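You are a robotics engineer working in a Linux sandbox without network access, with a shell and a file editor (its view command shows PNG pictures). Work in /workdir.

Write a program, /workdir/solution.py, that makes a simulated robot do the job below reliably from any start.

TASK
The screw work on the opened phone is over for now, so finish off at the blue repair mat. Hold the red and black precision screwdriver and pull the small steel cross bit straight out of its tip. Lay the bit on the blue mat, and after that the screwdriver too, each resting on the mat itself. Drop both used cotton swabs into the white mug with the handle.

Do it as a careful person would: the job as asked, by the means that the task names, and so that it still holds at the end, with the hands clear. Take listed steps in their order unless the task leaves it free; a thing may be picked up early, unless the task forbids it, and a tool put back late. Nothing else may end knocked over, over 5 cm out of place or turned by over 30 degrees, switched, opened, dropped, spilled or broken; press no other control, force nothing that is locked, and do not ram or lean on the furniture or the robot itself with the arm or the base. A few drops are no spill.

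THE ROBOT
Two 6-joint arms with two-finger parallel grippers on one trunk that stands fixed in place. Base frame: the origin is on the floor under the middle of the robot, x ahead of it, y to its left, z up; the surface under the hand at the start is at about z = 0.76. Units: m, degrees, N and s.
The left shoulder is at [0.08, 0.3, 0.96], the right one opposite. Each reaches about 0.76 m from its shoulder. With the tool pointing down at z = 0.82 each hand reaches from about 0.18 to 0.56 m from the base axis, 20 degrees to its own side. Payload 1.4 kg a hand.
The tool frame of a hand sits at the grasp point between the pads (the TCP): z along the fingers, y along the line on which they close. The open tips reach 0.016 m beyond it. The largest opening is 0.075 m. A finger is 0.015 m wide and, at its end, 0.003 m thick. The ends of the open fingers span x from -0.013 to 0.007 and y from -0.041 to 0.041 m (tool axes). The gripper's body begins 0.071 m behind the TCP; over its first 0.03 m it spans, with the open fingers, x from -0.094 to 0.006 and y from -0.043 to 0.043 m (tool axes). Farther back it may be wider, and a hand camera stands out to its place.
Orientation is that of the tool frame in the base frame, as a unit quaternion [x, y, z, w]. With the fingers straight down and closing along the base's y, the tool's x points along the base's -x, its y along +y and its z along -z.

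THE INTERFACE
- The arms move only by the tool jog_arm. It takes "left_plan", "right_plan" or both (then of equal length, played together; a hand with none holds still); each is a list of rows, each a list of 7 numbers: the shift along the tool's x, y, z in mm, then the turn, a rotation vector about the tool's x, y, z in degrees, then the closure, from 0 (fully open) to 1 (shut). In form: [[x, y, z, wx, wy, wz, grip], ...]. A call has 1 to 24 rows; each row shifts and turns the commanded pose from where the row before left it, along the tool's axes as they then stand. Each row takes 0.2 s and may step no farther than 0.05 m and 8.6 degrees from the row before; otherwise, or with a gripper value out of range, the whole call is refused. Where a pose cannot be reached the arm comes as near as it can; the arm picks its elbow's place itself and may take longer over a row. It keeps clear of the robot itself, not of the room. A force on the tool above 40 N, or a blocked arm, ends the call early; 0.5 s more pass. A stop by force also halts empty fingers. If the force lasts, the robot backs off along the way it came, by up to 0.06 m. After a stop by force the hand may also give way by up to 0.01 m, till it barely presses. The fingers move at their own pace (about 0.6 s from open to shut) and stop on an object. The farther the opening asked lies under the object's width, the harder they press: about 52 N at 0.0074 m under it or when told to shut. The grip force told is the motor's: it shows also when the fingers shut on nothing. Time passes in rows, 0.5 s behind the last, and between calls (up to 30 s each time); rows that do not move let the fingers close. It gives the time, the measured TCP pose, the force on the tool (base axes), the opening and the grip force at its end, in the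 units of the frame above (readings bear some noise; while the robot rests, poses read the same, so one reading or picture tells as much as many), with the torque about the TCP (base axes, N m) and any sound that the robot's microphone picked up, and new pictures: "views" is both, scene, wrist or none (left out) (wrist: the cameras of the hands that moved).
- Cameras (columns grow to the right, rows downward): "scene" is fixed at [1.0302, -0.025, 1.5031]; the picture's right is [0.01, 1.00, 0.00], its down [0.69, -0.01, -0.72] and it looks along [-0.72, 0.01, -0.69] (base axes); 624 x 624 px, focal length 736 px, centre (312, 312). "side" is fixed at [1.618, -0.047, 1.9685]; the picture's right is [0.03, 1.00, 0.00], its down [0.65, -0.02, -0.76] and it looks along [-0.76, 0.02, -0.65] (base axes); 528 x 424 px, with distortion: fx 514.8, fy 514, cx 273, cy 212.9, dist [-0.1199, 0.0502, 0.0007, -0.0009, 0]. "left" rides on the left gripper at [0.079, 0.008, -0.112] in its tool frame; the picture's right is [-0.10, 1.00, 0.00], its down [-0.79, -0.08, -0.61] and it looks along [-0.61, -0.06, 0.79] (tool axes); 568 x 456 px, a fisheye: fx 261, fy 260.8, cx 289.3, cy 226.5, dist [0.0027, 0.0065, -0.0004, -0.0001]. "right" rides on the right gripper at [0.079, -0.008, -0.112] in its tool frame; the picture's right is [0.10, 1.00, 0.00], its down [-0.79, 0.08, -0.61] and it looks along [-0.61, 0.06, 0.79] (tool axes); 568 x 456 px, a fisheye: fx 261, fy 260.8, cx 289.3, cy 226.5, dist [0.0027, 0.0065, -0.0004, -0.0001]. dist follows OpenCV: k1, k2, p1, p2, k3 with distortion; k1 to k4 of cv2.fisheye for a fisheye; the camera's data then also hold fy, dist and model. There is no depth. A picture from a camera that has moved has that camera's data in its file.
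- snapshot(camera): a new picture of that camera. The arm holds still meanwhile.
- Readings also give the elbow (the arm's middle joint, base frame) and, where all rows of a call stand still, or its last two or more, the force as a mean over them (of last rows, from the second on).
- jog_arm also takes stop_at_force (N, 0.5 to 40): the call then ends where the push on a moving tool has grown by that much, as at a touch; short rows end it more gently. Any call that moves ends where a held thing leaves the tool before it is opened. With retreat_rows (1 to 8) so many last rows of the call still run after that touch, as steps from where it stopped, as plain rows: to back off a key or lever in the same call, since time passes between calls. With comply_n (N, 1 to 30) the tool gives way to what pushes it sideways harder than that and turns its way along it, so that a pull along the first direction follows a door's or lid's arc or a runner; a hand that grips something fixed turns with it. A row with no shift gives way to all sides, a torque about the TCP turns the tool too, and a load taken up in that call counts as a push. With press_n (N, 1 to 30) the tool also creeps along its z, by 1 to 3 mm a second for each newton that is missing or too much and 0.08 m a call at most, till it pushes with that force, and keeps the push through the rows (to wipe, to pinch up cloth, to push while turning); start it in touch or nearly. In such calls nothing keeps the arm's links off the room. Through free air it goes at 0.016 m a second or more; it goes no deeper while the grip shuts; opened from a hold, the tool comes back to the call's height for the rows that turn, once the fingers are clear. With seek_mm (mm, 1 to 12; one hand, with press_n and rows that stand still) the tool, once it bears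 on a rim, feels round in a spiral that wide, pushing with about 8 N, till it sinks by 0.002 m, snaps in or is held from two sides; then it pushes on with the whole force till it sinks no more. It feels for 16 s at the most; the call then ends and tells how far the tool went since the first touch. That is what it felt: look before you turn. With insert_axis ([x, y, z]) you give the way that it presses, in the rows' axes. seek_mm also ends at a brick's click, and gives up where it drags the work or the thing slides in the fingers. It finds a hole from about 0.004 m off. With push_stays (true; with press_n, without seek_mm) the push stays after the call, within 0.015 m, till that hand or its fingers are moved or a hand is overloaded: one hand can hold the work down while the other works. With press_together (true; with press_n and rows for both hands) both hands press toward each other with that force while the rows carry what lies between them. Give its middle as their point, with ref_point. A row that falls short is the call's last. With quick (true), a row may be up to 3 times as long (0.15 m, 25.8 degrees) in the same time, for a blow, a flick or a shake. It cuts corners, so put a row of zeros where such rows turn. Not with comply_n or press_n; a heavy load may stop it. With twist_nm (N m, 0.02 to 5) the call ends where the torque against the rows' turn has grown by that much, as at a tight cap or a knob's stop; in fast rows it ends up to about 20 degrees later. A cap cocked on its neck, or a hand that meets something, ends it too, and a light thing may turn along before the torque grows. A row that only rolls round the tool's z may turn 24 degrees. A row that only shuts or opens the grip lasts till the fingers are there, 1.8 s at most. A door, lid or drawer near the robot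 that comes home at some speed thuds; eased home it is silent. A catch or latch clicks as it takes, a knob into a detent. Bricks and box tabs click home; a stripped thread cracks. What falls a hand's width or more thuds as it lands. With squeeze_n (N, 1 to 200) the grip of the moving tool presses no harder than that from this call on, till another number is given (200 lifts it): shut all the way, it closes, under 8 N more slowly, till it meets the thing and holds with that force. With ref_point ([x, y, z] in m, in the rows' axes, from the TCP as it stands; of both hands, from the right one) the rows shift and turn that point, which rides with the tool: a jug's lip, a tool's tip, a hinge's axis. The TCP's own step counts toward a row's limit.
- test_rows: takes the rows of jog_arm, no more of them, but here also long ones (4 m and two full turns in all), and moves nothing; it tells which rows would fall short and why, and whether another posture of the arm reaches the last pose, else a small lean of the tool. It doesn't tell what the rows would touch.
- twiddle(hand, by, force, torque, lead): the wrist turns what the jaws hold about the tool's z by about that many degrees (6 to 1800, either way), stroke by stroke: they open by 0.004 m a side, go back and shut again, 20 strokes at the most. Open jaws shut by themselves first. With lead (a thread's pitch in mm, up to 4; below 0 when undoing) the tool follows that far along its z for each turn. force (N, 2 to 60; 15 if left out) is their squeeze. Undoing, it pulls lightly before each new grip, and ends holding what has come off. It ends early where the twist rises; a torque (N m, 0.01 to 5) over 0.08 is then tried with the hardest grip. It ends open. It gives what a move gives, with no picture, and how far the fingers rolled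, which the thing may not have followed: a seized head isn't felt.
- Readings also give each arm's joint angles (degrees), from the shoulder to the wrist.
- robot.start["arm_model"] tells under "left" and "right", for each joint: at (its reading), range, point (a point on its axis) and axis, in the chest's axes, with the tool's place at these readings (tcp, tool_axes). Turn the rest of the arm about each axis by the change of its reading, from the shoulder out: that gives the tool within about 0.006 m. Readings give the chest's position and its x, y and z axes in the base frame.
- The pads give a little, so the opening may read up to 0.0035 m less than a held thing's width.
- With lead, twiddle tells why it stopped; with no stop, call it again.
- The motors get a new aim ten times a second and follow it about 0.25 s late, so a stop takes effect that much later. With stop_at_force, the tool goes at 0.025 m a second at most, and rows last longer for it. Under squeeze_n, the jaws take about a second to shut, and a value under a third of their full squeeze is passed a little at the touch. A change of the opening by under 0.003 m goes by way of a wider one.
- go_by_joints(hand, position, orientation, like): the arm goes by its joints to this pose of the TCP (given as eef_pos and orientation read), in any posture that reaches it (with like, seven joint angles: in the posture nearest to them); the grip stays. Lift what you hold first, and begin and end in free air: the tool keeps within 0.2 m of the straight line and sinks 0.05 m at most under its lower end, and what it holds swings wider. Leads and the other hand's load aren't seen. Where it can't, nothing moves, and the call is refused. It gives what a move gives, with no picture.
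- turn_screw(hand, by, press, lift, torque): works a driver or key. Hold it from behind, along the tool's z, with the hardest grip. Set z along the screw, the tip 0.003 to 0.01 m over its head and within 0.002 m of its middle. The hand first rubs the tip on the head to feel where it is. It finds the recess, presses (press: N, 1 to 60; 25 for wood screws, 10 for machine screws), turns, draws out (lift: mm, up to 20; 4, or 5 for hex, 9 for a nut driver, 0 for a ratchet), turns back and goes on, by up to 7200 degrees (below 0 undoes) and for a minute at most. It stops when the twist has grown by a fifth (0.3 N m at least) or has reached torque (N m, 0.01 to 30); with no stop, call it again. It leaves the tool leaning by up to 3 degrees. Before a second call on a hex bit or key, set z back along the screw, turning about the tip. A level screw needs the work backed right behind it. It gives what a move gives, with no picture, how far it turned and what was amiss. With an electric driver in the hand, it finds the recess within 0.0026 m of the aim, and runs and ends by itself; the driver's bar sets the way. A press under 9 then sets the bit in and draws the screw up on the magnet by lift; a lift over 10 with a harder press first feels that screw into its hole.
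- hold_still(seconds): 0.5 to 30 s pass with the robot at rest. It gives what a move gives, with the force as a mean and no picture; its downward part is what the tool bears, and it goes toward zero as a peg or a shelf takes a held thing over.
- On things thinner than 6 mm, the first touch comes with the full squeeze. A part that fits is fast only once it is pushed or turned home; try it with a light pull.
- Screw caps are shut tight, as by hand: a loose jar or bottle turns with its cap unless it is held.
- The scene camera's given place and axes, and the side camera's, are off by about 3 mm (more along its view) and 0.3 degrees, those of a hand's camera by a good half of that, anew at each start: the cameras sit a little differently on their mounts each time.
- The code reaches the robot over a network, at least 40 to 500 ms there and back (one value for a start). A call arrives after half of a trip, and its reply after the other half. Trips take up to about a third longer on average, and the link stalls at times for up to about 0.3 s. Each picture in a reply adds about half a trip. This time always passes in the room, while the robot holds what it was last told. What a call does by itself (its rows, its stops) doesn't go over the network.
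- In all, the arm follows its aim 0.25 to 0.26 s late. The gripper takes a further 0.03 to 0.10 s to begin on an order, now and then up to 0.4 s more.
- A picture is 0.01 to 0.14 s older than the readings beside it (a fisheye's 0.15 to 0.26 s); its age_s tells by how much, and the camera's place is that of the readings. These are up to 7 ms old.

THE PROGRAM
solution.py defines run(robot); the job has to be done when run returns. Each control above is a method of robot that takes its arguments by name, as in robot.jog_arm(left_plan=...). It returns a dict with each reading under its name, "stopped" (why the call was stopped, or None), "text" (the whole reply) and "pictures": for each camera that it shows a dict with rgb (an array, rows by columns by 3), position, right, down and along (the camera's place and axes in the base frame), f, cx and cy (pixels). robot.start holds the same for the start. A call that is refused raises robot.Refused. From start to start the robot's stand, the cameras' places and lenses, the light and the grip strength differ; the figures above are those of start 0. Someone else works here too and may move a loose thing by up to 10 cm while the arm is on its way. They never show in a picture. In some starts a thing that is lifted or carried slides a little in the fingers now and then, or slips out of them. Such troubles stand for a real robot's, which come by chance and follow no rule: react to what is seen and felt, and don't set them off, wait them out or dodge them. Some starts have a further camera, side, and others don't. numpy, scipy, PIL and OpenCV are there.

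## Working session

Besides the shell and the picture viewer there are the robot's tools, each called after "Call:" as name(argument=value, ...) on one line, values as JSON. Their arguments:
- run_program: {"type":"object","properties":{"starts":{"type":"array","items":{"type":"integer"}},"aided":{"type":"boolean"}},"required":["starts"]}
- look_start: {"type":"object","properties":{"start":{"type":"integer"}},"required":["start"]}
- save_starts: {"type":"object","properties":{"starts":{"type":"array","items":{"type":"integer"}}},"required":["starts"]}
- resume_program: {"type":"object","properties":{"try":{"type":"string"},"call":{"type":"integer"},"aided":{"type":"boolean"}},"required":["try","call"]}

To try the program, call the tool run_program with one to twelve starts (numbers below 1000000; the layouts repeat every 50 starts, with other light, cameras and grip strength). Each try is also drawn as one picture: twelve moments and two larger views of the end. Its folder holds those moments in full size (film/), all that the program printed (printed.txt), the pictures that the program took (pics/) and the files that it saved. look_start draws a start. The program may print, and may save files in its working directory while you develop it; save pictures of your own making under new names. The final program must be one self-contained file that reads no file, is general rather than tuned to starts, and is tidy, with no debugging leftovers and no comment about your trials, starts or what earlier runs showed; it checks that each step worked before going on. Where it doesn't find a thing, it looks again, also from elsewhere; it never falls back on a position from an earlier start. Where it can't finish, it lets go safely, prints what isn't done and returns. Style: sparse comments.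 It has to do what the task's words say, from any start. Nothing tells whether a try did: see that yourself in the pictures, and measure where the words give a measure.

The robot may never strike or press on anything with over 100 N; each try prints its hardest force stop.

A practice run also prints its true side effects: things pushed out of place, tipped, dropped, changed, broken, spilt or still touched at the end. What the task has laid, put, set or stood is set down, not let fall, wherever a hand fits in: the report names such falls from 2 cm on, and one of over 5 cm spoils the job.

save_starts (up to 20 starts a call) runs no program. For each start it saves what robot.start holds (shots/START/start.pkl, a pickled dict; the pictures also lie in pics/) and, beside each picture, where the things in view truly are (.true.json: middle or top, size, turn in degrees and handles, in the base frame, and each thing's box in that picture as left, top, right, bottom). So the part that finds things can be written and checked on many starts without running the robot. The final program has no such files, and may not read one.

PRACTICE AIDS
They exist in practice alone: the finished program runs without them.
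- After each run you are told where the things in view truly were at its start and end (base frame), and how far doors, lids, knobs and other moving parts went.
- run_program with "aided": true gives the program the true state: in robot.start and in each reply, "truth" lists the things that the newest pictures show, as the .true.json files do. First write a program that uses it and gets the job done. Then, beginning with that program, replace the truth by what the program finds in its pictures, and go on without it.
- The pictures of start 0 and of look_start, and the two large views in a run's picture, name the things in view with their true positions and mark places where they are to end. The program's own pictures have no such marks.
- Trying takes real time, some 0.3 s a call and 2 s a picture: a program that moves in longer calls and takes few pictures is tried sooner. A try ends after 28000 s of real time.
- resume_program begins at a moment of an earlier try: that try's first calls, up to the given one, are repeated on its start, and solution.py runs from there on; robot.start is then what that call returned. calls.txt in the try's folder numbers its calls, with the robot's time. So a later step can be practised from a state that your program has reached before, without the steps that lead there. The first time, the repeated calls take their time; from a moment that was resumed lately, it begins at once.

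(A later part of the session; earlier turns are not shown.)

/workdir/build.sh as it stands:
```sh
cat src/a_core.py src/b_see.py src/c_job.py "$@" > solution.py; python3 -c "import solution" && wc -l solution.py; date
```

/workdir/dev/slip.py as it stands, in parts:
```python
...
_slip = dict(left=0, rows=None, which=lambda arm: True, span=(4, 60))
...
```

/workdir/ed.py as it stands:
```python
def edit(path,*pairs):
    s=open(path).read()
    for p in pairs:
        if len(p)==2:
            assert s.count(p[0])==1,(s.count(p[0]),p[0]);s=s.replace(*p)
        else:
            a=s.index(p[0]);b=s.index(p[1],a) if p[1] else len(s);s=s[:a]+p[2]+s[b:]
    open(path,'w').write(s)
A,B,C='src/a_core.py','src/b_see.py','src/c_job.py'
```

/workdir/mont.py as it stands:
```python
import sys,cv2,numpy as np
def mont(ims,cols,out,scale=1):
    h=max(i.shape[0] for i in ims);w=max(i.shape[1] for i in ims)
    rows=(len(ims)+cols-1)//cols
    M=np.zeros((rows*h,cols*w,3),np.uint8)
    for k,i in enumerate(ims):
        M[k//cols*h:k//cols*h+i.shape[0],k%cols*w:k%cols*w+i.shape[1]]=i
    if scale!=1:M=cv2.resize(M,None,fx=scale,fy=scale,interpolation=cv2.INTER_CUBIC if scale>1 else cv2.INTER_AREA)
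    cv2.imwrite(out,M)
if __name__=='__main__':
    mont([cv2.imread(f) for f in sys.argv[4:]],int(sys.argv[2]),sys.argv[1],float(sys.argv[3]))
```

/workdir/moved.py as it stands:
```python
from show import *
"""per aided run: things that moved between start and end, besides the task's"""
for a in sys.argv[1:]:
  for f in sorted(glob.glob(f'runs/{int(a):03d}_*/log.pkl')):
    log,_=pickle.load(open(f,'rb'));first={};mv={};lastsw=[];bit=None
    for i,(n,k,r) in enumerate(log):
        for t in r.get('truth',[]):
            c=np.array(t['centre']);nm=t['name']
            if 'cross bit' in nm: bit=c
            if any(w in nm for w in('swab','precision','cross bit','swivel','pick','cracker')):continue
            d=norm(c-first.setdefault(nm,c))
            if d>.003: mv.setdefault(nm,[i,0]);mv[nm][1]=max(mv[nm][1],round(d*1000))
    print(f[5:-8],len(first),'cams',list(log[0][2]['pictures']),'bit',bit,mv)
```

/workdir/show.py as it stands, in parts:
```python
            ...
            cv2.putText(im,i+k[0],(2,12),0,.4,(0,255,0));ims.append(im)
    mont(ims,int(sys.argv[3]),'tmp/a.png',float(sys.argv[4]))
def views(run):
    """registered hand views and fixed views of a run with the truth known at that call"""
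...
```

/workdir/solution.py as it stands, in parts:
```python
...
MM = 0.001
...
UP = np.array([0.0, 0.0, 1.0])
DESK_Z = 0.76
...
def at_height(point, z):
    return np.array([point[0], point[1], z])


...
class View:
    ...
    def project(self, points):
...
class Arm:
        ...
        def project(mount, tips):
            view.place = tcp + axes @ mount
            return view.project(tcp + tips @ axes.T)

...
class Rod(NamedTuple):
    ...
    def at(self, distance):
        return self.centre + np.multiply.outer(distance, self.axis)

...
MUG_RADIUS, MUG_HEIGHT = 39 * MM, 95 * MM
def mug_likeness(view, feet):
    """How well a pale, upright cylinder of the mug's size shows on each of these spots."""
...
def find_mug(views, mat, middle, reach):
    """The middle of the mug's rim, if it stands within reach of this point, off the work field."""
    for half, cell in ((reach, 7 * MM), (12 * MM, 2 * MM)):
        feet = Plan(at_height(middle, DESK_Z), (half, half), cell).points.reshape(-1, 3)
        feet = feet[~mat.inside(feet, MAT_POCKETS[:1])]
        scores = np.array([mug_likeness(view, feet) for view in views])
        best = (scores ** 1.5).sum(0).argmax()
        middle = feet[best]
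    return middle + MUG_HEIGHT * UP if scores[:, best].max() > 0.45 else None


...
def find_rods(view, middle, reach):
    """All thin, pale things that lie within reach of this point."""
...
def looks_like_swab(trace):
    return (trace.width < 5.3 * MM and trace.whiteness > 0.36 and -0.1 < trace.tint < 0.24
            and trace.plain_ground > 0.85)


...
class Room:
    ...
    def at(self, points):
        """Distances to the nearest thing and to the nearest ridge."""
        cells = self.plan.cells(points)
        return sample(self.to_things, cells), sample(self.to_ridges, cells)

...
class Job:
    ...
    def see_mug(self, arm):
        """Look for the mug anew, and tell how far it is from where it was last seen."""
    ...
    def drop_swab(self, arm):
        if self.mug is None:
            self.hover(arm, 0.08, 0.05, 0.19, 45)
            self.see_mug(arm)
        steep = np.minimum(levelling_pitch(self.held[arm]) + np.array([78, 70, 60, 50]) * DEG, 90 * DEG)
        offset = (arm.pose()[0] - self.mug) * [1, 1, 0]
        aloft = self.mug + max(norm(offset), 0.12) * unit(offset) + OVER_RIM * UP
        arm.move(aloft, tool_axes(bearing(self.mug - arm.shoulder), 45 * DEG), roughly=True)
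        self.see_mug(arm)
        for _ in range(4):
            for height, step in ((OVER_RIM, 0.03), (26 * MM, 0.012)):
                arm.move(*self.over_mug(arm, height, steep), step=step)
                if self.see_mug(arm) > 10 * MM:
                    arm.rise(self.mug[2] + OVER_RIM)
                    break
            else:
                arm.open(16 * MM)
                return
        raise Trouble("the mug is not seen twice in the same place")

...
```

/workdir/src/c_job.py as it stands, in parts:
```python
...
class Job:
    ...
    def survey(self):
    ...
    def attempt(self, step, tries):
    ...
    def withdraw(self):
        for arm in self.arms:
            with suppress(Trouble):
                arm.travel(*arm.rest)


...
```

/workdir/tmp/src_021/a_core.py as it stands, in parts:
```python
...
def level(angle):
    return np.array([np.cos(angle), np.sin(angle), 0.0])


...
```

```bash
cd /workdir && python3 moved.py 23 | cut -c1-300; for d in runs/023_*; do echo "== $(basename $d) "; grep -E "SHUT|TESTSLIP|FIND_BIT|LAY " $d/dbg.txt | cut -c1-60 | tr '\n' ' '; echo; done
```

```text
023_start108 35 cams ['scene', 'right', 'left', 'side'] bit [ 0.369 -0.014  0.765] {'tiny screw': [25, 75]}
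023_start109 35 cams ['scene', 'right', 'left', 'side'] bit [ 0.419 -0.015  0.765] {'tiny screw': [24, 75]}
023_start110 35 cams ['scene', 'right', 'left', 'side'] bit [ 0.443 -0.059  0.765] {'tiny screw': [25, 32]}
023_start111 33 cams ['scene', 'right', 'left', 'side'] bit [ 0.465 -0.029  0.765] {'tiny screw': [24, 75]}
023_start112 35 cams ['scene', 'right', 'left', 'side'] bit [ 0.4   -0.058  0.765] {'tiny screw': [26, 32]}
023_start113 36 cams ['scene', 'right', 'left', 'side'] bit [ 0.374 -0.005  0.765] {'tiny screw': [25, 75]}
== 023_start108 
[23] SHUT right 0.0154 36.6 [25] TESTSLIP right (-122.4 -223.0 42.6) [40] SHUT right 0.0154 35.6 [55] SHUT left 0.0029 56 [59] TESTSLIP right (95.5 -160.5 43.0) [63] TESTSLIP left (-9.2 -89.9 41.2) [67] FIND_BIT Rod((1.7 -93.0 5.0) h165 s0 L32) [95] SHUT right 0.0154 43.8 [109] LAY Rod((-21.7 -142.6 13.3) h-165 s-0 L0) 
== 023_start109 
[22] SHUT right 0.0152 37.2 [24] TESTSLIP right (-121.7 -223.6 44.7) [38] SHUT right 0.0152 38.1 [41] TESTSLIP right (-28.5 -168.4 47.6) [55] SHUT right 0.0152 36.2 [70] SHUT left 0.0031 56 [74] TESTSLIP right (100.7 -165.8 41.0) [80] TESTSLIP left (-10.6 -88.8 24.1) [84] FIND_BIT Rod((2.2 -93.6 5.0) h165 s0 L33) [97] SHUT right 0.0143 43 [111] LAY Rod((-22.5 -140.6 14.0) h-165 s-0 L0) 
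== 023_start110 
[23] SHUT right 0.0151 35.8 [39] SHUT left 0.003 55.2 [46] TESTSLIP left (0.9 -87.8 23.5) [49] FIND_BIT Rod((11.6 -86.3 5.0) h-0 s0 L31) [56] TESTSLIP right (-12.2 -152.7 40.8) [70] SHUT right 0.0141 42.5 [80] TESTSLIP right (-6.5 -130.1 20.6) [94] SHUT right 0.015 37.9 [101] TESTSLIP right (-4.1 -127.6 41.8) [115] SHUT right 0.0151 37.2 [129] LAY Rod((-20.2 -134.4 12.0) h-158 s-1 L0) 
== 023_start111 
[22] SHUT right 0.015 44.7 [41] SHUT left 0.0032 47 [42] TESTSLIP left (-16.2 -88.4 45.0) [46] FIND_BIT Rod((-1.4 -108.2 5.0) h6 s0 L33) [53] TESTSLIP right (21.4 -166.0 38.5) [68] SHUT right 0.0142 40.4 [82] LAY Rod((-20.1 -140.6 12.6) h-171 s-0 L0) 
== 023_start112 
[24] SHUT right 0.015 36.6 [44] SHUT left 0.003 55.4 [52] TESTSLIP left (21.2 -84.9 25.4) [55] FIND_BIT Rod((33.1 -86.7 5.0) h164 s0 L32) [62] TESTSLIP right (33.1 -160.4 40.8) [76] SHUT right 0.0141 43 [90] LAY Rod((-21.6 -141.2 13.1) h-166 s-0 L0) 
== 023_start113 
[23] SHUT right 0.0152 44.8 [26] TESTSLIP right (-8.9 -180.1 41.9) [40] SHUT right 0.0152 45.8 [58] SHUT left 0.0032 44.4 [62] TESTSLIP right (103.2 -201.0 46.6) [65] TESTSLIP left (-11.6 -98.6 41.6) [69] FIND_BIT Rod((7.0 -83.5 5.0) h166 s0 L33) [81] SHUT right 0.0152 45.5 [88] TESTSLIP right (15.8 -124.1 47.1) [102] SHUT right 0.015 45.8 [117] LAY Rod((-21.3 -135.5 11.2) h-157 s-0 L0) 
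```

```bash
cd /workdir && cat > dev/t_swab.py <<'E'

def _run(robot):
    global _rng
    _rng = np.random.default_rng(int(robot.start['pictures']['scene']['rgb'].sum()))
    job = Job(robot); job.fixed.pop('side', None)
    job.survey(); _slip.update(left=4, span=(6, 40))
    job.mug = job.mug + 0.1 * level(_rng.uniform(0, 6.28))
    print(job.attempt(job.drop_swabs, 14), job.swabs_to_go)
    job.withdraw()
E
sh build.sh dev/logwrap.py dev/slip.py dev/t_swab.py
```

```text
1504 solution.py
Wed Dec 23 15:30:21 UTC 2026
```

Call:
run_program(starts=[114,115,116,117,118,119], aided=true)

```text
start 114: the program ran to its end; ended at 291 s after 166 calls; force stops 0; side effects: none; picture: runs/024_start114/film.png
truly, at the start (base frame, m): precision screwdriver middle [0.277, -0.166, 0.772], turned 10.0 degrees; silicone repair mat middle [0.418, 0.078, 0.763], turned -90.0 degrees; used cotton swab middle [0.459, 0.087, 0.765], turned -69.0 degrees; mug middle [0.658, 0.054, 0.808], turned -90.0 degrees; used cotton swab middle [0.42, 0.149, 0.765], turned 147.0 degrees; wrapper scrap middle [0.439, -0.35, 0.791], turned -131.0 degrees; pry pick middle [0.36, 0.398, 0.855], turned -80.0 degrees; cracker middle [0.421, -0.365, 0.789], turned -133.0 degrees; cracker middle [0.42, -0.362, 0.784], turned -129.0 degrees; cracker middle [0.42, -0.36, 0.78], turned -131.0 degrees; cracker middle [0.419, -0.357, 0.775], turned -134.0 degrees; foam pad case lid middle [0.378, 0.395, 0.851], turned to -0.0 degrees (shut 0.0, open 170.0); cracker middle [0.419, -0.355, 0.771], turned -131.0 degrees; plastic spacer frame middle [0.395, 0.388, 0.857], turned -100.0 degrees; cracker middle [0.418, -0.352, 0.766], turned -131.0 degrees; black foam pad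 middle [0.378, 0.395, 0.837], turned -109.0 degrees
truly, at the end (base frame, m): precision screwdriver middle [0.277, -0.166, 0.772], turned 10.0 degrees; silicone repair mat middle [0.418, 0.078, 0.763], turned -90.0 degrees; used cotton swab middle [0.669, 0.07, 0.798], turned -8.0 degrees; mug middle [0.658, 0.054, 0.808], turned -90.0 degrees; used cotton swab middle [0.657, 0.067, 0.789], turned 164.0 degrees; pry pick middle [0.36, 0.398, 0.855], turned -80.0 degrees; foam pad case lid middle [0.378, 0.395, 0.851], turned to -0.0 degrees (shut 0.0, open 170.0); plastic spacer frame middle [0.395, 0.388, 0.857], turned -100.0 degrees; pry pick case lid middle [0.382, 0.411, 0.873], turned to -0.0 degrees (shut 0.0, open 170.0); pry pick case middle [0.382, 0.411, 0.862], turned -109.0 degrees; black foam pad middle [0.378, 0.395, 0.837], turned -109.0 degrees; foam pad case middle [0.378, 0.395, 0.84], turned -109.0 degrees; wrapper scrap middle [0.439, -0.35, 0.791], turned -131.0 degrees; cracker middle [0.421, -0.365, 0.789], turned -133.0 degrees; cracker middle [0.42, -0.362, 0.784], turned -129.0 degrees; pry pick middle [0.365, 0.437, 0.855], turned 60.0 degrees
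truly, parts that move: foam pad case lid turns from 0 (shut) to 170 (open) degrees: -0 at the start, -0 to -0 on the way, -0 at the end; pry pick case lid turns from 0 (shut) to 170 (open) degrees: -0 at the start, -0 to -0 on the way, -0 at the end; tweezer leaf turns from 3 (shut) to 0 (open) degrees: 3.2 at the start, 3.2 to 3.2 on the way, 3.2 at the end; screwdriver swivel cap turns from 0 (shut) to 360 (open) degrees: 0 at the start, 0 to 0 on the way, 0 at the end; battery plug turns from 0 (shut) to 80 (open) degrees: -0 at the start, -0 to -0 on the way, -0 at the end; new battery plug turns from 0 (shut) to 80 (open) degrees: 80 at the start, 80 to 80 on the way, 80 at the end; multimeter box lid turns from 0 (shut) to 150 (open) degrees: -0 at the start, -0 to -0 on the way, -0 at the end
drop_swabs: ~
drop_swabs: ~
drop_swabs: ~
drop_swabs: ~
drop_swabs: the mug is not seen twice in the same place
True 0

start 115: the program ran to its end; ended at 235 s after 126 calls; force stops 0; side effects: none; picture: runs/024_start115/film.png
truly, at the start (base frame, m): precision screwdriver middle [0.277, -0.216, 0.772], turned 10.0 degrees; silicone repair mat middle [0.418, 0.028, 0.763], turned -90.0 degrees; used cotton swab middle [0.459, 0.037, 0.765], turned -69.0 degrees; mug middle [0.658, 0.004, 0.808], turned -90.0 degrees; used cotton swab middle [0.42, 0.099, 0.765], turned 147.0 degrees; plastic spacer frame middle [0.395, 0.338, 0.857], turned -100.0 degrees; foam pad case lid middle [0.378, 0.345, 0.851], turned to -0.0 degrees (shut 0.0, open 170.0); pry pick case lid middle [0.382, 0.361, 0.873], turned to -0.0 degrees (shut 0.0, open 170.0); pry pick middle [0.36, 0.348, 0.855], turned -80.0 degrees; pry pick case middle [0.382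, 0.361, 0.862], turned -109.0 degrees; black foam pad middle [0.378, 0.345, 0.837], turned -109.0 degrees; foam pad case middle [0.378, 0.345, 0.84], turned -109.0 degrees; pry pick middle [0.412, 0.389, 0.855], turned -10.0 degrees; pry pick middle [0.365, 0.387, 0.855], turned 60.0 degrees; multimeter box lid middle [0.348, 0.389, 0.83], turned to -0.0 degrees (shut 0.0, open 150.0); solder paste box middle [0.487, 0.351, 0.815], turned -81.0 degrees
truly, at the end (base frame, m): precision screwdriver middle [0.277, -0.216, 0.772], turned 10.0 degrees; silicone repair mat middle [0.418, 0.028, 0.763], turned -90.0 degrees; used cotton swab middle [0.665, 0.014, 0.798], turned -25.0 degrees; mug middle [0.658, 0.004, 0.808], turned -90.0 degrees; used cotton swab middle [0.654, 0.017, 0.79], turned 142.0 degrees; pry pick case lid middle [0.382, 0.361, 0.873], turned to -0.0 degrees (shut 0.0, open 170.0); plastic spacer frame middle [0.395, 0.338, 0.857], turned -100.0 degrees; foam pad case lid middle [0.378, 0.345, 0.851], turned to -0.0 degrees (shut 0.0, open 170.0); pry pick case middle [0.382, 0.361, 0.862], turned -109.0 degrees; pry pick middle [0.36, 0.348, 0.855], turned -80.0 degrees; black foam pad middle [0.378, 0.345, 0.837], turned -109.0 degrees; foam pad case middle [0.378, 0.345, 0.84], turned -109.0 degrees; pry pick middle [0.365, 0.387, 0.855], turned 60.0 degrees; pry pick middle [0.412, 0.389, 0.855], turned -10.0 degrees; multimeter box lid middle [0.348, 0.389, 0.83], turned to -0.0 degrees (shut 0.0, open 150.0); solder paste box middle [0.487, 0.351, 0.815], turned -81.0 degrees
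truly, parts that move: foam pad case lid turns from 0 (shut) to 170 (open) degrees: -0 at the start, -0 to -0 on the way, -0 at the end; pry pick case lid turns from 0 (shut) to 170 (open) degrees: -0 at the start, -0 to -0 on the way, -0 at the end; multimeter box lid turns from 0 (shut) to 150 (open) degrees: -0 at the start, -0 to -0 on the way, -0 at the end; tweezer leaf turns from 3 (shut) to 0 (open) degrees: 3.2 at the start, 3.2 to 3.2 on the way, 3.2 at the end; screwdriver swivel cap turns from 0 (shut) to 360 (open) degrees: 0 at the start, 0 to 0 on the way, 0 at the end; battery plug turns from 0 (shut) to 80 (open) degrees: -0 at the start, -0 to -0 on the way, -0 at the end
drop_swabs: ~
drop_swabs: ~
drop_swabs: ~
drop_swabs: ~
True 0

start 116: the program ran to its end; ended at 161 s after 87 calls; force stops 0; side effects: none; picture: runs/024_start116/film.png
truly, at the start (base frame, m): precision screwdriver middle [0.327, -0.166, 0.772], turned 10.0 degrees; silicone repair mat middle [0.468, 0.078, 0.763], turned -90.0 degrees; used cotton swab middle [0.509, 0.087, 0.765], turned -69.0 degrees; mug middle [0.708, 0.054, 0.808], turned -90.0 degrees; used cotton swab middle [0.47, 0.149, 0.765], turned 147.0 degrees; pry pick middle [0.41, 0.398, 0.855], turned -80.0 degrees; plastic spacer frame middle [0.445, 0.388, 0.857], turned -100.0 degrees; foam pad case lid middle [0.428, 0.395, 0.851], turned to -0.0 degrees (shut 0.0, open 170.0); black foam pad middle [0.428, 0.395, 0.837], turned -109.0 degrees; foam pad case middle [0.428, 0.395, 0.84], turned -109.0 degrees; pry pick case lid middle [0.432, 0.411, 0.873], turned to -0.0 degrees (shut 0.0, open 170.0); pry pick case middle [0.432, 0.411, 0.862], turned -109.0 degrees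; thin black cable middle [0.373, -0.25, 0.763]; cracker middle [0.471, -0.365, 0.789], turned -133.0 degrees; cracker middle [0.47, -0.362, 0.784], turned -129.0 degrees; cracker middle [0.47, -0.36, 0.78], turned -131.0 degrees
truly, at the end (base frame, m): precision screwdriver middle [0.327, -0.166, 0.772], turned 10.0 degrees; silicone repair mat middle [0.468, 0.078, 0.763], turned -90.0 degrees; used cotton swab middle [0.719, 0.064, 0.8], turned -23.0 degrees; mug middle [0.708, 0.054, 0.808], turned -90.0 degrees; used cotton swab middle [0.72, 0.069, 0.8], turned 158.0 degrees; pry pick middle [0.41, 0.398, 0.855], turned -80.0 degrees; plastic spacer frame middle [0.445, 0.388, 0.857], turned -100.0 degrees; foam pad case lid middle [0.428, 0.395, 0.851], turned to -0.0 degrees (shut 0.0, open 170.0); pry pick case lid middle [0.432, 0.411, 0.873], turned to -0.0 degrees (shut 0.0, open 170.0); pry pick case middle [0.432, 0.411, 0.862], turned -109.0 degrees; black foam pad middle [0.428, 0.395, 0.837], turned -109.0 degrees; foam pad case middle [0.428, 0.395, 0.84], turned -109.0 degrees; pry pick middle [0.415, 0.437, 0.855], turned 60.0 degrees; pry pick middle [0.462, 0.439, 0.855], turned -10.0 degrees; multimeter box lid middle [0.398, 0.439, 0.83], turned to -0.0 degrees (shut 0.0, open 150.0); cracker middle [0.471, -0.365, 0.789], turned -133.0 degrees
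truly, parts that move: foam pad case lid turns from 0 (shut) to 170 (open) degrees: -0 at the start, -0 to -0 on the way, -0 at the end; pry pick case lid turns from 0 (shut) to 170 (open) degrees: -0 at the start, -0 to -0 on the way, -0 at the end; multimeter box lid turns from 0 (shut) to 150 (open) degrees: -0 at the start, -0 to -0 on the way, -0 at the end; screwdriver swivel cap turns from 0 (shut) to 360 (open) degrees: 0 at the start, 0 to 0 on the way, 0 at the end; tweezer leaf turns from 3 (shut) to 0 (open) degrees: 3.2 at the start, 3.2 to 3.2 on the way, 3.2 at the end; battery plug turns from 0 (shut) to 80 (open) degrees: -0 at the start, -0 to -0 on the way, -0 at the end
drop_swabs: ~
drop_swabs: ~
True 0

start 117: the program ran to its end; ended at 180 s after 99 calls; force stops 0; side effects: none; picture: runs/024_start117/film.png
truly, at the start (base frame, m): precision screwdriver middle [0.227, -0.216, 0.772], turned 10.0 degrees; silicone repair mat middle [0.368, 0.028, 0.763], turned -90.0 degrees; used cotton swab middle [0.409, 0.037, 0.765], turned -69.0 degrees; mug middle [0.608, 0.004, 0.808], turned -90.0 degrees; used cotton swab middle [0.37, 0.099, 0.765], turned 147.0 degrees; plastic spacer frame middle [0.345, 0.338, 0.857], turned -100.0 degrees; foam pad case lid middle [0.328, 0.345, 0.851], turned to -0.0 degrees (shut 0.0, open 170.0); pry pick case lid middle [0.332, 0.361, 0.873], turned to -0.0 degrees (shut 0.0, open 170.0); pry pick case middle [0.332, 0.361, 0.862], turned -109.0 degrees; solder paste box middle [0.437, 0.351, 0.815], turned -81.0 degrees; black foam pad middle [0.328, 0.345, 0.837], turned -109.0 degrees; foam pad case middle [0.328, 0.345, 0.84], turned -109.0 degrees; pry pick middle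 [0.362, 0.389, 0.855], turned -10.0 degrees; pry pick middle [0.31, 0.348, 0.855], turned -80.0 degrees; pry pick middle [0.315, 0.387, 0.855], turned 60.0 degrees; black extension lead middle [0.401, -0.278, 0.765]
truly, at the end (base frame, m): precision screwdriver middle [0.227, -0.216, 0.772], turned 10.0 degrees; silicone repair mat middle [0.368, 0.028, 0.763], turned -90.0 degrees; used cotton swab middle [0.562, 0.002, 0.765], turned -56.0 degrees; mug middle [0.608, 0.004, 0.808], turned -90.0 degrees; used cotton swab middle [0.525, 0.078, 0.766], turned -48.0 degrees; plastic spacer frame middle [0.345, 0.338, 0.857], turned -100.0 degrees; pry pick case lid middle [0.332, 0.361, 0.873], turned to -0.0 degrees (shut 0.0, open 170.0); foam pad case lid middle [0.328, 0.345, 0.851], turned to -0.0 degrees (shut 0.0, open 170.0); pry pick case middle [0.332, 0.361, 0.862], turned -109.0 degrees; pry pick middle [0.362, 0.389, 0.855], turned -10.0 degrees; pry pick middle [0.31, 0.348, 0.855], turned -80.0 degrees; black foam pad middle [0.328, 0.345, 0.837], turned -109.0 degrees; foam pad case middle [0.328, 0.345, 0.84], turned -109.0 degrees; solder paste box middle [0.437, 0.351, 0.815], turned -81.0 degrees; pry pick middle [0.315, 0.387, 0.855], turned 60.0 degrees; multimeter box lid middle [0.298, 0.389, 0.83], turned to -0.0 degrees (shut 0.0, open 150.0)
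truly, parts that move: foam pad case lid turns from 0 (shut) to 170 (open) degrees: -0 at the start, -0 to -0 on the way, -0 at the end; pry pick case lid turns from 0 (shut) to 170 (open) degrees: -0 at the start, -0 to -0 on the way, -0 at the end; multimeter box lid turns from 0 (shut) to 150 (open) degrees: -0 at the start, -0 to -0 on the way, -0 at the end; tweezer leaf turns from 3 (shut) to 0 (open) degrees: 3.2 at the start, 3.2 to 3.2 on the way, 3.2 at the end; battery plug turns from 0 (shut) to 80 (open) degrees: -0 at the start, -0 to -0 on the way, -0 at the end; screwdriver swivel cap turns from 0 (shut) to 360 (open) degrees: 0 at the start, 0 to 0 on the way, 0 at the end
drop_swabs: ~
drop_swabs: ~
drop_swabs: ~
True 0

start 118: the program ran to its end; ended at 241 s after 135 calls; force stops 0; side effects: none; picture: runs/024_start118/film.png
truly, at the start (base frame, m): precision screwdriver middle [0.227, -0.166, 0.772], turned 10.0 degrees; silicone repair mat middle [0.368, 0.078, 0.763], turned -90.0 degrees; used cotton swab middle [0.409, 0.087, 0.765], turned -69.0 degrees; mug middle [0.608, 0.054, 0.808], turned -90.0 degrees; used cotton swab middle [0.37, 0.149, 0.765], turned 147.0 degrees; plastic spacer frame middle [0.345, 0.388, 0.857], turned -100.0 degrees; wrapper scrap middle [0.389, -0.35, 0.791], turned -131.0 degrees; cracker middle [0.371, -0.365, 0.789], turned -133.0 degrees; foam pad case lid middle [0.328, 0.395, 0.851], turned to -0.0 degrees (shut 0.0, open 170.0); cracker middle [0.37, -0.362, 0.784], turned -129.0 degrees; cracker middle [0.37, -0.36, 0.78], turned -131.0 degrees; black foam pad middle [0.328, 0.395, 0.837], turned -109.0 degrees; foam pad case middle [0.328, 0.395, 0.84], turned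 -109.0 degrees; cracker middle [0.369, -0.357, 0.775], turned -134.0 degrees; pry pick case lid middle [0.332, 0.411, 0.873], turned to -0.0 degrees (shut 0.0, open 170.0); scouring pad middle [0.449, 0.295, 0.77]
truly, at the end (base frame, m): precision screwdriver middle [0.227, -0.166, 0.772], turned 10.0 degrees; silicone repair mat middle [0.368, 0.078, 0.763], turned -90.0 degrees; used cotton swab middle [0.615, 0.063, 0.798], turned -28.0 degrees; mug middle [0.608, 0.054, 0.808], turned -90.0 degrees; used cotton swab middle [0.613, 0.059, 0.8], turned 157.0 degrees; plastic spacer frame middle [0.345, 0.388, 0.857], turned -100.0 degrees; pry pick case lid middle [0.332, 0.411, 0.873], turned to -0.0 degrees (shut 0.0, open 170.0); wrapper scrap middle [0.389, -0.35, 0.791], turned -131.0 degrees; foam pad case lid middle [0.328, 0.395, 0.851], turned to -0.0 degrees (shut 0.0, open 170.0); pry pick case middle [0.332, 0.411, 0.862], turned -109.0 degrees; cracker middle [0.371, -0.365, 0.789], turned -133.0 degrees; solder paste box middle [0.437, 0.401, 0.815], turned -81.0 degrees; black foam pad middle [0.328, 0.395, 0.837], turned -109.0 degrees; foam pad case middle [0.328, 0.395, 0.84], turned -109.0 degrees; cracker middle [0.37, -0.362, 0.784], turned -129.0 degrees; pry pick middle [0.31, 0.398, 0.855], turned -80.0 degrees
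truly, parts that move: foam pad case lid turns from 0 (shut) to 170 (open) degrees: -0 at the start, -0 to -0 on the way, -0 at the end; pry pick case lid turns from 0 (shut) to 170 (open) degrees: -0 at the start, -0 to -0 on the way, -0 at the end; tweezer leaf turns from 3 (shut) to 0 (open) degrees: 3.2 at the start, 3.2 to 3.2 on the way, 3.2 at the end; battery plug turns from 0 (shut) to 80 (open) degrees: -0 at the start, -0 to -0 on the way, -0 at the end; screwdriver swivel cap turns from 0 (shut) to 360 (open) degrees: 0 at the start, 0 to 0 on the way, 0 at the end; new battery plug turns from 0 (shut) to 80 (open) degrees: 80 at the start, 80 to 80 on the way, 80 at the end
drop_swabs: ~
drop_swabs: ~
drop_swabs: ~
drop_swabs: ~
True 0

start 119: the program ran to its end; ended at 222 s after 123 calls; force stops 0; side effects: none; picture: runs/024_start119/film.png
truly, at the start (base frame, m): precision screwdriver middle [0.277, -0.166, 0.772], turned 10.0 degrees; silicone repair mat middle [0.418, 0.078, 0.763], turned -90.0 degrees; used cotton swab middle [0.459, 0.087, 0.765], turned -69.0 degrees; mug middle [0.658, 0.054, 0.808], turned -90.0 degrees; used cotton swab middle [0.42, 0.149, 0.765], turned 147.0 degrees; plastic spacer frame middle [0.395, 0.388, 0.857], turned -100.0 degrees; foam pad case lid middle [0.378, 0.395, 0.851], turned to -0.0 degrees (shut 0.0, open 170.0); pry pick middle [0.36, 0.398, 0.855], turned -80.0 degrees; black foam pad middle [0.378, 0.395, 0.837], turned -109.0 degrees; foam pad case middle [0.378, 0.395, 0.84], turned -109.0 degrees; wrapper scrap middle [0.439, -0.35, 0.791], turned -131.0 degrees; pry pick case lid middle [0.382, 0.411, 0.873], turned to -0.0 degrees (shut 0.0, open 170.0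); cracker middle [0.421, -0.365, 0.789], turned -133.0 degrees; pry pick case middle [0.382, 0.411, 0.862], turned -109.0 degrees; cracker middle [0.42, -0.362, 0.784], turned -129.0 degrees; cracker middle [0.42, -0.36, 0.78], turned -131.0 degrees
truly, at the end (base frame, m): precision screwdriver middle [0.277, -0.166, 0.772], turned 10.0 degrees; silicone repair mat middle [0.418, 0.078, 0.763], turned -90.0 degrees; used cotton swab middle [0.579, 0.049, 0.766], turned -116.0 degrees; mug middle [0.658, 0.054, 0.808], turned -90.0 degrees; used cotton swab middle [0.664, 0.061, 0.799], turned 152.0 degrees; plastic spacer frame middle [0.395, 0.388, 0.857], turned -100.0 degrees; pry pick case lid middle [0.382, 0.411, 0.873], turned to -0.0 degrees (shut 0.0, open 170.0); foam pad case lid middle [0.378, 0.395, 0.851], turned to -0.0 degrees (shut 0.0, open 170.0); pry pick case middle [0.382, 0.411, 0.862], turned -109.0 degrees; black foam pad middle [0.378, 0.395, 0.837], turned -109.0 degrees; foam pad case middle [0.378, 0.395, 0.84], turned -109.0 degrees; pry pick middle [0.412, 0.439, 0.855], turned -10.0 degrees; pry pick middle [0.365, 0.437, 0.855], turned 60.0 degrees; wrapper scrap middle [0.439, -0.35, 0.791], turned -131.0 degrees; cracker middle [0.421, -0.365, 0.789], turned -133.0 degrees; cracker middle [0.42, -0.362, 0.784], turned -129.0 degrees
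truly, parts that move: foam pad case lid turns from 0 (shut) to 170 (open) degrees: -0 at the start, -0 to -0 on the way, -0 at the end; pry pick case lid turns from 0 (shut) to 170 (open) degrees: -0 at the start, -0 to -0 on the way, -0 at the end; tweezer leaf turns from 3 (shut) to 0 (open) degrees: 3.2 at the start, 3.2 to 3.2 on the way, 3.2 at the end; battery plug turns from 0 (shut) to 80 (open) degrees: -0 at the start, -0 to -0 on the way, -0 at the end; screwdriver swivel cap turns from 0 (shut) to 360 (open) degrees: 0 at the start, 0 to 0 on the way, 0 at the end; multimeter box lid turns from 0 (shut) to 150 (open) degrees: -0 at the start, -0 to -0 on the way, -0 at the end
drop_swabs: ~
drop_swabs: ~
drop_swabs: ~
drop_swabs: ~
True 0
```

```bash
cd /workdir && for s in 117 119 114; do echo "== $s"; grep -E "SHUT|TESTSLIP|FIND_SWAB|MUG|SURVEY" runs/024_start$s/dbg.txt | cut -c1-62 | tr '\n' ' '; echo; done; python3 moved.py 24 | cut -c1-250
```

```text
== 117
[10] SURVEY [0.3657, 0.0327, 0.766] 359.4 mug (235.0 -6.0 95.0 [15] FIND_SWAB Rod((41.6 6.1 5.0) h-69 s0 L75) [24] SHUT left 0.0035 23.4 [28] MUG (237.9 -7.9 95.0) 0.1024 [29] TESTSLIP left (220.9 1.2 193.9) [37] FIND_SWAB Rod((15.4 62.0 5.0) h-35 s0 L51) [45] SHUT left 0.0035 23.4 [49] MUG (238.9 -7.9 95.0) 0.001 [50] TESTSLIP left (144.4 19.8 190.9) [58] FIND_SWAB Rod((76.0 35.1 7.2) h158 s0 L63) [67] SHUT left 0.0035 23.8 [71] MUG (237.9 -7.9 95.0) 0.001 [72] TESTSLIP left (220.6 1.7 189.6) [96] FIND_SWAB None 
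== 119
[11] SURVEY [0.419, 0.077, 0.766] 360 mug (235.0 -8.0 95.0) [16] FIND_SWAB Rod((41.5 6.8 5.0) h-69 s0 L75) [25] SHUT left 0.0037 20.3 [29] MUG (234.8 -7.1 95.0) 0.1004 [30] TESTSLIP left (212.5 1.8 189.7) [38] FIND_SWAB Rod((14.9 62.1 5.0) h-34 s0 L51) [46] SHUT left 0.0037 19.7 [50] MUG (237.8 -6.1 95.0) 0.003162 [51] TESTSLIP left (116.1 28.2 192.1) [59] FIND_SWAB Rod((58.6 40.0 7.1) h-22 s3 L83) [68] SHUT left 0.0036 19.9 [70] TESTSLIP left (33.5 48.3 190.3) [78] FIND_SWAB Rod((84.1 25.5 7.1) h-23 s-3 L79) [87] SHUT left 0.0036 20.3 [91] MUG (236.8 -6.1 95.0) 0.001 [94] MUG (235.8 -9.1 95.0) 0.003162 [95] TESTSLIP left (215.1 -4.0 121.8) [120] FIND_SWAB None 
== 114
[10] SURVEY [0.416, 0.08, 0.766] 360 mug (235.0 -8.0 95.0) [15] FIND_SWAB Rod((41.4 7.3 5.0) h-69 s0 L75) [24] SHUT left 0.0036 22.4 [26] TESTSLIP left (35.0 33.4 139.8) [34] FIND_SWAB Rod((55.0 7.5 7.0) h-54 s3 L79) [42] SHUT left 0.0036 21.7 [44] TESTSLIP left (73.4 -19.5 186.5) [52] FIND_SWAB Rod((56.9 -7.9 7.0) h146 s-3 L78) [61] SHUT left 0.0034 22.1 [63] TESTSLIP left (36.0 6.9 193.1) [71] FIND_SWAB Rod((79.1 -14.4 7.2) h-22 s0 L75) [80] SHUT left 0.0032 21.4 [84] MUG (239.8 -7.0 95.0) 0.09519 [85] TESTSLIP left (220.7 -1.0 189.0) [93] FIND_SWAB Rod((15.1 62.3 5.0) h-34 s0 L51) [101] SHUT left 0.0036 21.9 [105] MUG (241.8 -6.0 95.0) 0.002236 [108] MUG (244.8 -17.0 95.0) 0.0114 [111] MUG (242.8 -14.0 95.0) 0.003606 [114] MUG (235.8 -6.0 95.0) 0.01063 [118] MUG (244.8 -16.0 95.0) 0.01345 [121] MUG (236.8 -9.0 95.0) 0.01063 [125] MUG (251.8 -41.0 95.0) 0.03534 [128] MUG (250.8 -22.0 95.0) 0.01903 [131] MUG (247.8 -18.0 95.0) 0.005 [134] MUG (232.8 -6.0 95.0) 0.01921 [138] MUG (235.8 -8.0 95.0) 0.003606 [141] MUG (237.8 -7.0 95.0) 0.002236 [163] FIND_SWAB None 
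024_start114 42 cams ['scene', 'right', 'left', 'side'] bit [ 0.274 -0.108  0.775] {'tiny screw': [83, 32], 'sensor ribbon': [102, 11], 'back cover': [102, 16]}
024_start115 38 cams ['scene', 'right', 'left', 'side'] bit [ 0.274 -0.158  0.775] {'tiny screw': [68, 19], 'sensor ribbon': [91, 10], 'back cover': [91, 17]}
024_start116 40 cams ['scene', 'right', 'left', 'side'] bit [ 0.324 -0.108  0.775] {'tiny screw': [29, 32], 'sensor ribbon': [52, 10], 'back cover': [52, 16]}
024_start117 39 cams ['scene', 'right', 'left', 'side'] bit [ 0.224 -0.158  0.775] {'sensor ribbon': [46, 10], 'back cover': [46, 17]}
024_start118 41 cams ['scene', 'right', 'left', 'side'] bit [ 0.224 -0.108  0.775] {'tiny screw': [46, 32], 'sensor ribbon': [64, 11], 'back cover': [64, 18]}
024_start119 40 cams ['scene', 'right', 'left', 'side'] bit [ 0.274 -0.108  0.775] {'sensor ribbon': [47, 11], 'back cover': [47, 18], 'tiny screw': [89, 32]}
```

```bash
cd /workdir && cat > tmp/v3.py <<'E'
import sys;sys.path[:0]=['.']
from show import *
import solution as S
mat,off,V=views(sys.argv[1]);ims=[]
a,b=map(int,sys.argv[2].split('-'))
for i,c,v,t in V:
    if a<=i<=b:
        true=at_height(np.array(t['mug'][0]['centre'])+off,DESK_Z)
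        m=S.find_mug([v],mat,mat.middle+[.24,0,0],.13)
        sc=S.mug_likeness(v,np.array([at_height(mat.middle+[.238,-.006,0],DESK_Z)]+([at_height(m,DESK_Z)] if m is not None else [])))
        print(i,c,v.registered,None if m is None else ((m-mat.middle)/MM).round(),['%.2f'%x for x in sc])
        im=v.rgb[...,::-1].astype(np.uint8).copy()
        if m is not None:
          for z in (0,-.095):
            cv2.polylines(im,[v.project(np.array([m+z*UP+.039*level(q) for q in np.linspace(0,6.28,30)])).astype(np.int32)],True,(0,0,255))
        if c=='scene': im=im[300:624,150:500]
        else: im=im[60:384,100:450]
        im=im.copy();cv2.putText(im,str(i),(2,12),0,.4,(0,255,0));ims.append(im)
mont(ims,4,'tmp/a.png',1)
E
python3 tmp/v3.py 24:114 103-125
```

```text
104 left True [220.  -2.  89.] ['0.56', '0.67']
105 scene True [236.  -9.  89.] ['0.83', '0.88']
107 left False None ['0.17']
108 scene True [236. -10.  89.] ['0.81', '0.85']
110 left False None ['0.18']
111 scene True [236.  -9.  89.] ['0.76', '0.85']
113 left False [231.  -4.  89.] ['0.74', '0.79']
114 scene True [236.  -4.  89.] ['0.73', '0.79']
117 left False None ['0.17']
118 scene True [236.  -6.  89.] ['0.83', '0.85']
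120 left False None ['0.16']
121 scene True [236.  -9.  89.] ['0.78', '0.87']
124 left False None ['0.00']
125 scene True [236. -13.  89.] ['0.64', '0.76']
```

View /workdir/tmp/a.png

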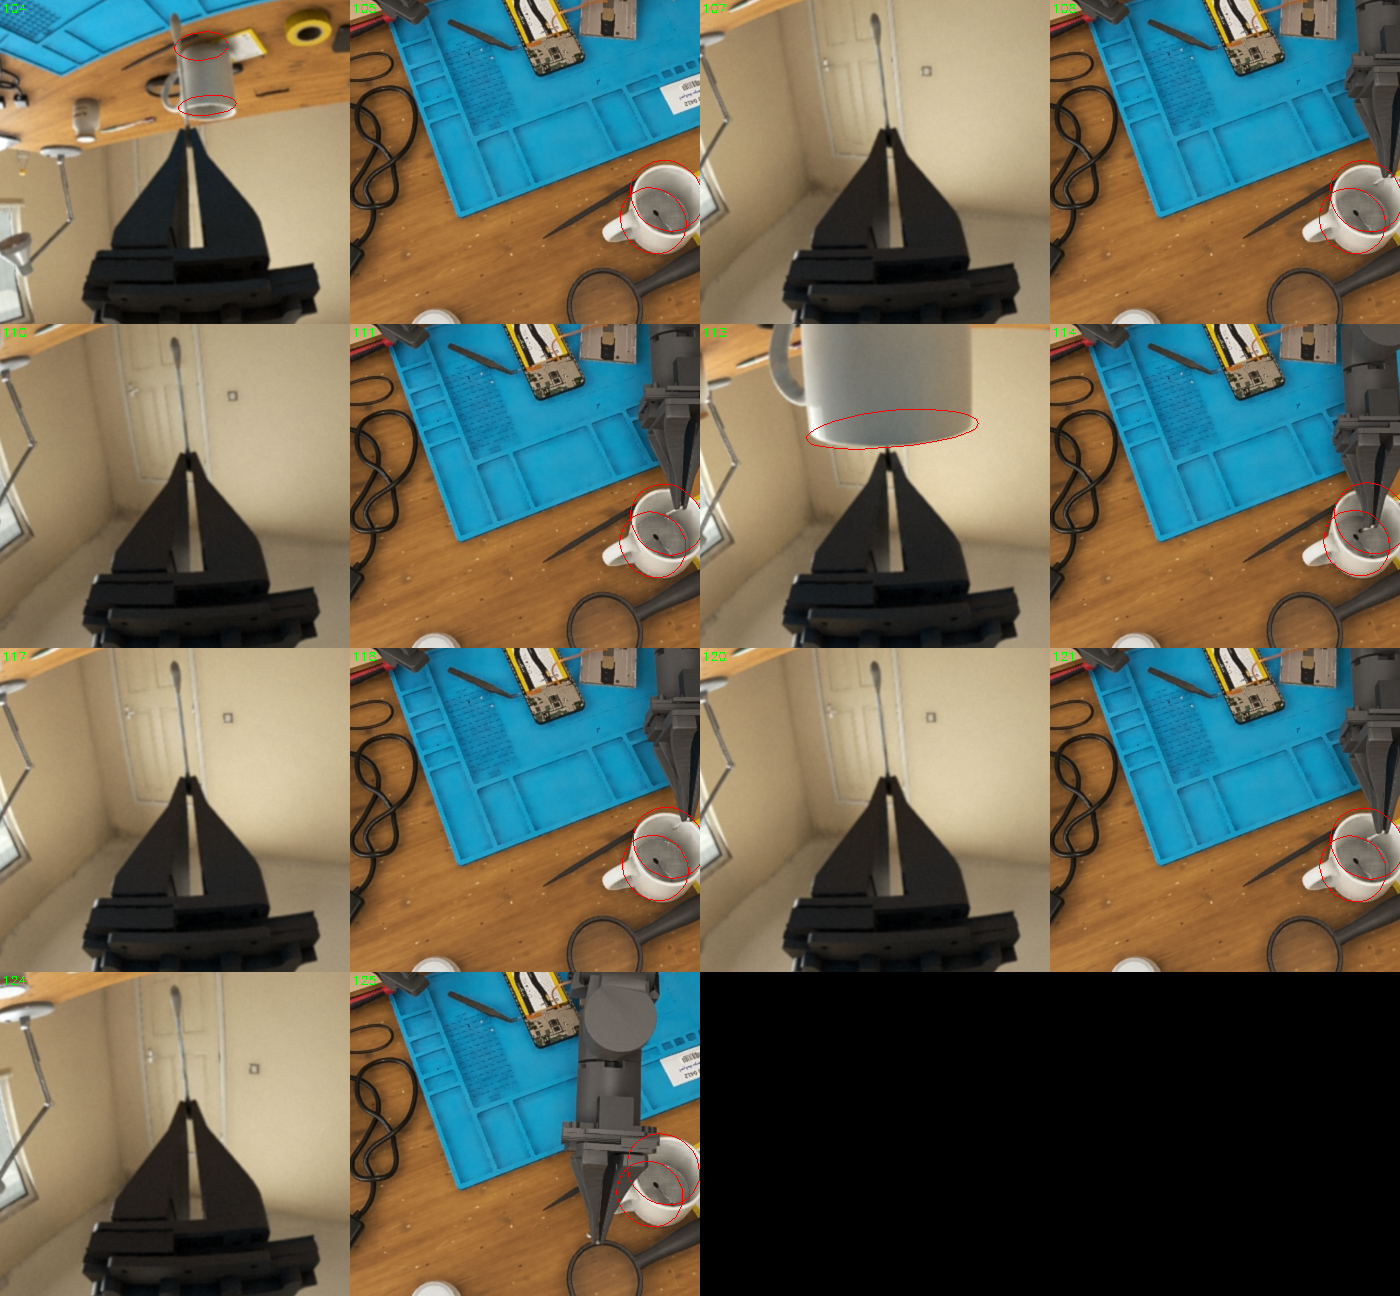

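```bash
cd /workdir && cat > tmp/e3.py <<'E'
import sys;sys.path[:0]=['.']
from ed import *
edit(B,
("""        best = (scores ** 1.5).sum(0).argmax()
        middle = feet[best]
    return middle + MUG_HEIGHT * UP if scores[:, best].max() > 0.45 else None
""","""        scores = scores[scores.max(1) > 0.45]
        if not len(scores):
            return None
        middle = feet[(scores ** 1.5).sum(0).argmax()]
    return middle + MUG_HEIGHT * UP
"""))
edit(C,("self.see_mug(arm) > 10 * MM","self.see_mug(arm) > 13 * MM"))
E
python3 tmp/e3.py; sh build.sh; cat > tmp/v4.py <<'E'
import sys;sys.path[:0]=['.']
from show import *
import solution as S
ims=[]
for arg in sys.argv[1:]:
  run,rng=arg.split('/')
  mat,off,V=views(run)
  a,b=map(int,rng.split('-'))
  for i,c,v,t in V:
    if a<=i<=b and (c=='left' or i>b-2):
        im=v.rgb[...,::-1].astype(np.uint8).copy()
        for tr in S.find_rods(v,at_height(mat.middle+[.07,0,0],S.FLOOR_Z+S.THIN_RADIUS),.3):
            p=(tr.rod.centre-mat.middle)/MM
            if 100<p[0]<260 and abs(p[1])<110 and tr.rod.length>.02:
                print(i,c,p[:2].round(),'L%d w%.1f wh%.2f ti%.2f pg%.2f'%(tr.rod.length/MM,tr.width/MM,*tr[2:]),S.looks_like_swab(tr))
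                q=v.project(tr.rod.at(np.array([-.5,.5])*tr.rod.length)).astype(int)
                for e in q: cv2.circle(im,tuple(map(int,e)),3,(0,255,0) if S.looks_like_swab(tr) else (0,0,255))
        im=(im[300:624,150:500] if c=='scene' else im[0:324,100:450]).copy()
        cv2.putText(im,str(i),(2,12),0,.4,(0,255,0));ims.append(im)
mont(ims,4,'tmp/a.png',1.1)
E
python3 tmp/v4.py 24:117/73-96 24:119/96-120
```

```text
1403 solution.py
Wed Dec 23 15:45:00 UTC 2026
80 left [167.  37.] L43 w5.0 wh0.63 ti0.13 pg0.81 False
84 left [158.  48.] L73 w3.5 wh0.75 ti0.09 pg0.81 False
84 left [195. -81.] L83 w3.0 wh0.01 ti0.12 pg1.00 False
84 left [204. -47.] L26 w4.5 wh0.43 ti0.14 pg1.00 True
88 left [167.  37.] L45 w4.5 wh0.78 ti0.10 pg0.82 False
88 left [114. -45.] L23 w1.5 wh0.02 ti0.05 pg1.00 False
88 left [204. -48.] L23 w5.5 wh0.36 ti0.16 pg1.00 False
92 left [159.  48.] L61 w3.0 wh0.66 ti0.08 pg0.74 False
95 left [160.  46.] L69 w3.5 wh0.88 ti0.07 pg0.78 False
95 left [195. -81.] L87 w2.0 wh0.00 ti0.11 pg1.00 False
95 left [204. -47.] L29 w4.0 wh0.63 ti0.12 pg1.00 True
96 scene [ 202. -102.] L60 w2.0 wh0.05 ti0.06 pg1.00 False
96 scene [139.  69.] L31 w3.5 wh0.78 ti0.02 pg1.00 True
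104 left [195. -83.] L48 w2.0 wh0.01 ti0.19 pg1.00 False
108 left [192. -56.] L129 w2.0 wh0.01 ti0.11 pg1.00 False
108 left [164. -25.] L33 w4.5 wh0.34 ti0.17 pg1.00 False
112 left [121. -32.] L23 w2.0 wh0.02 ti0.06 pg1.00 False
112 left [184. -13.] L39 w1.0 wh0.04 ti0.14 pg0.95 False
112 left [197. -98.] L31 w2.5 wh0.01 ti0.19 pg1.00 False
112 left [166. -21.] L23 w4.5 wh0.21 ti0.22 pg1.00 False
119 left [192. -60.] L136 w2.5 wh0.03 ti0.10 pg1.00 False
119 left [164. -26.] L37 w3.5 wh0.39 ti0.16 pg1.00 True
120 scene [164. -26.] L41 w2.5 wh0.88 ti0.03 pg0.76 False
120 scene [199. -77.] L113 w1.5 wh0.06 ti0.01 pg0.99 False
```

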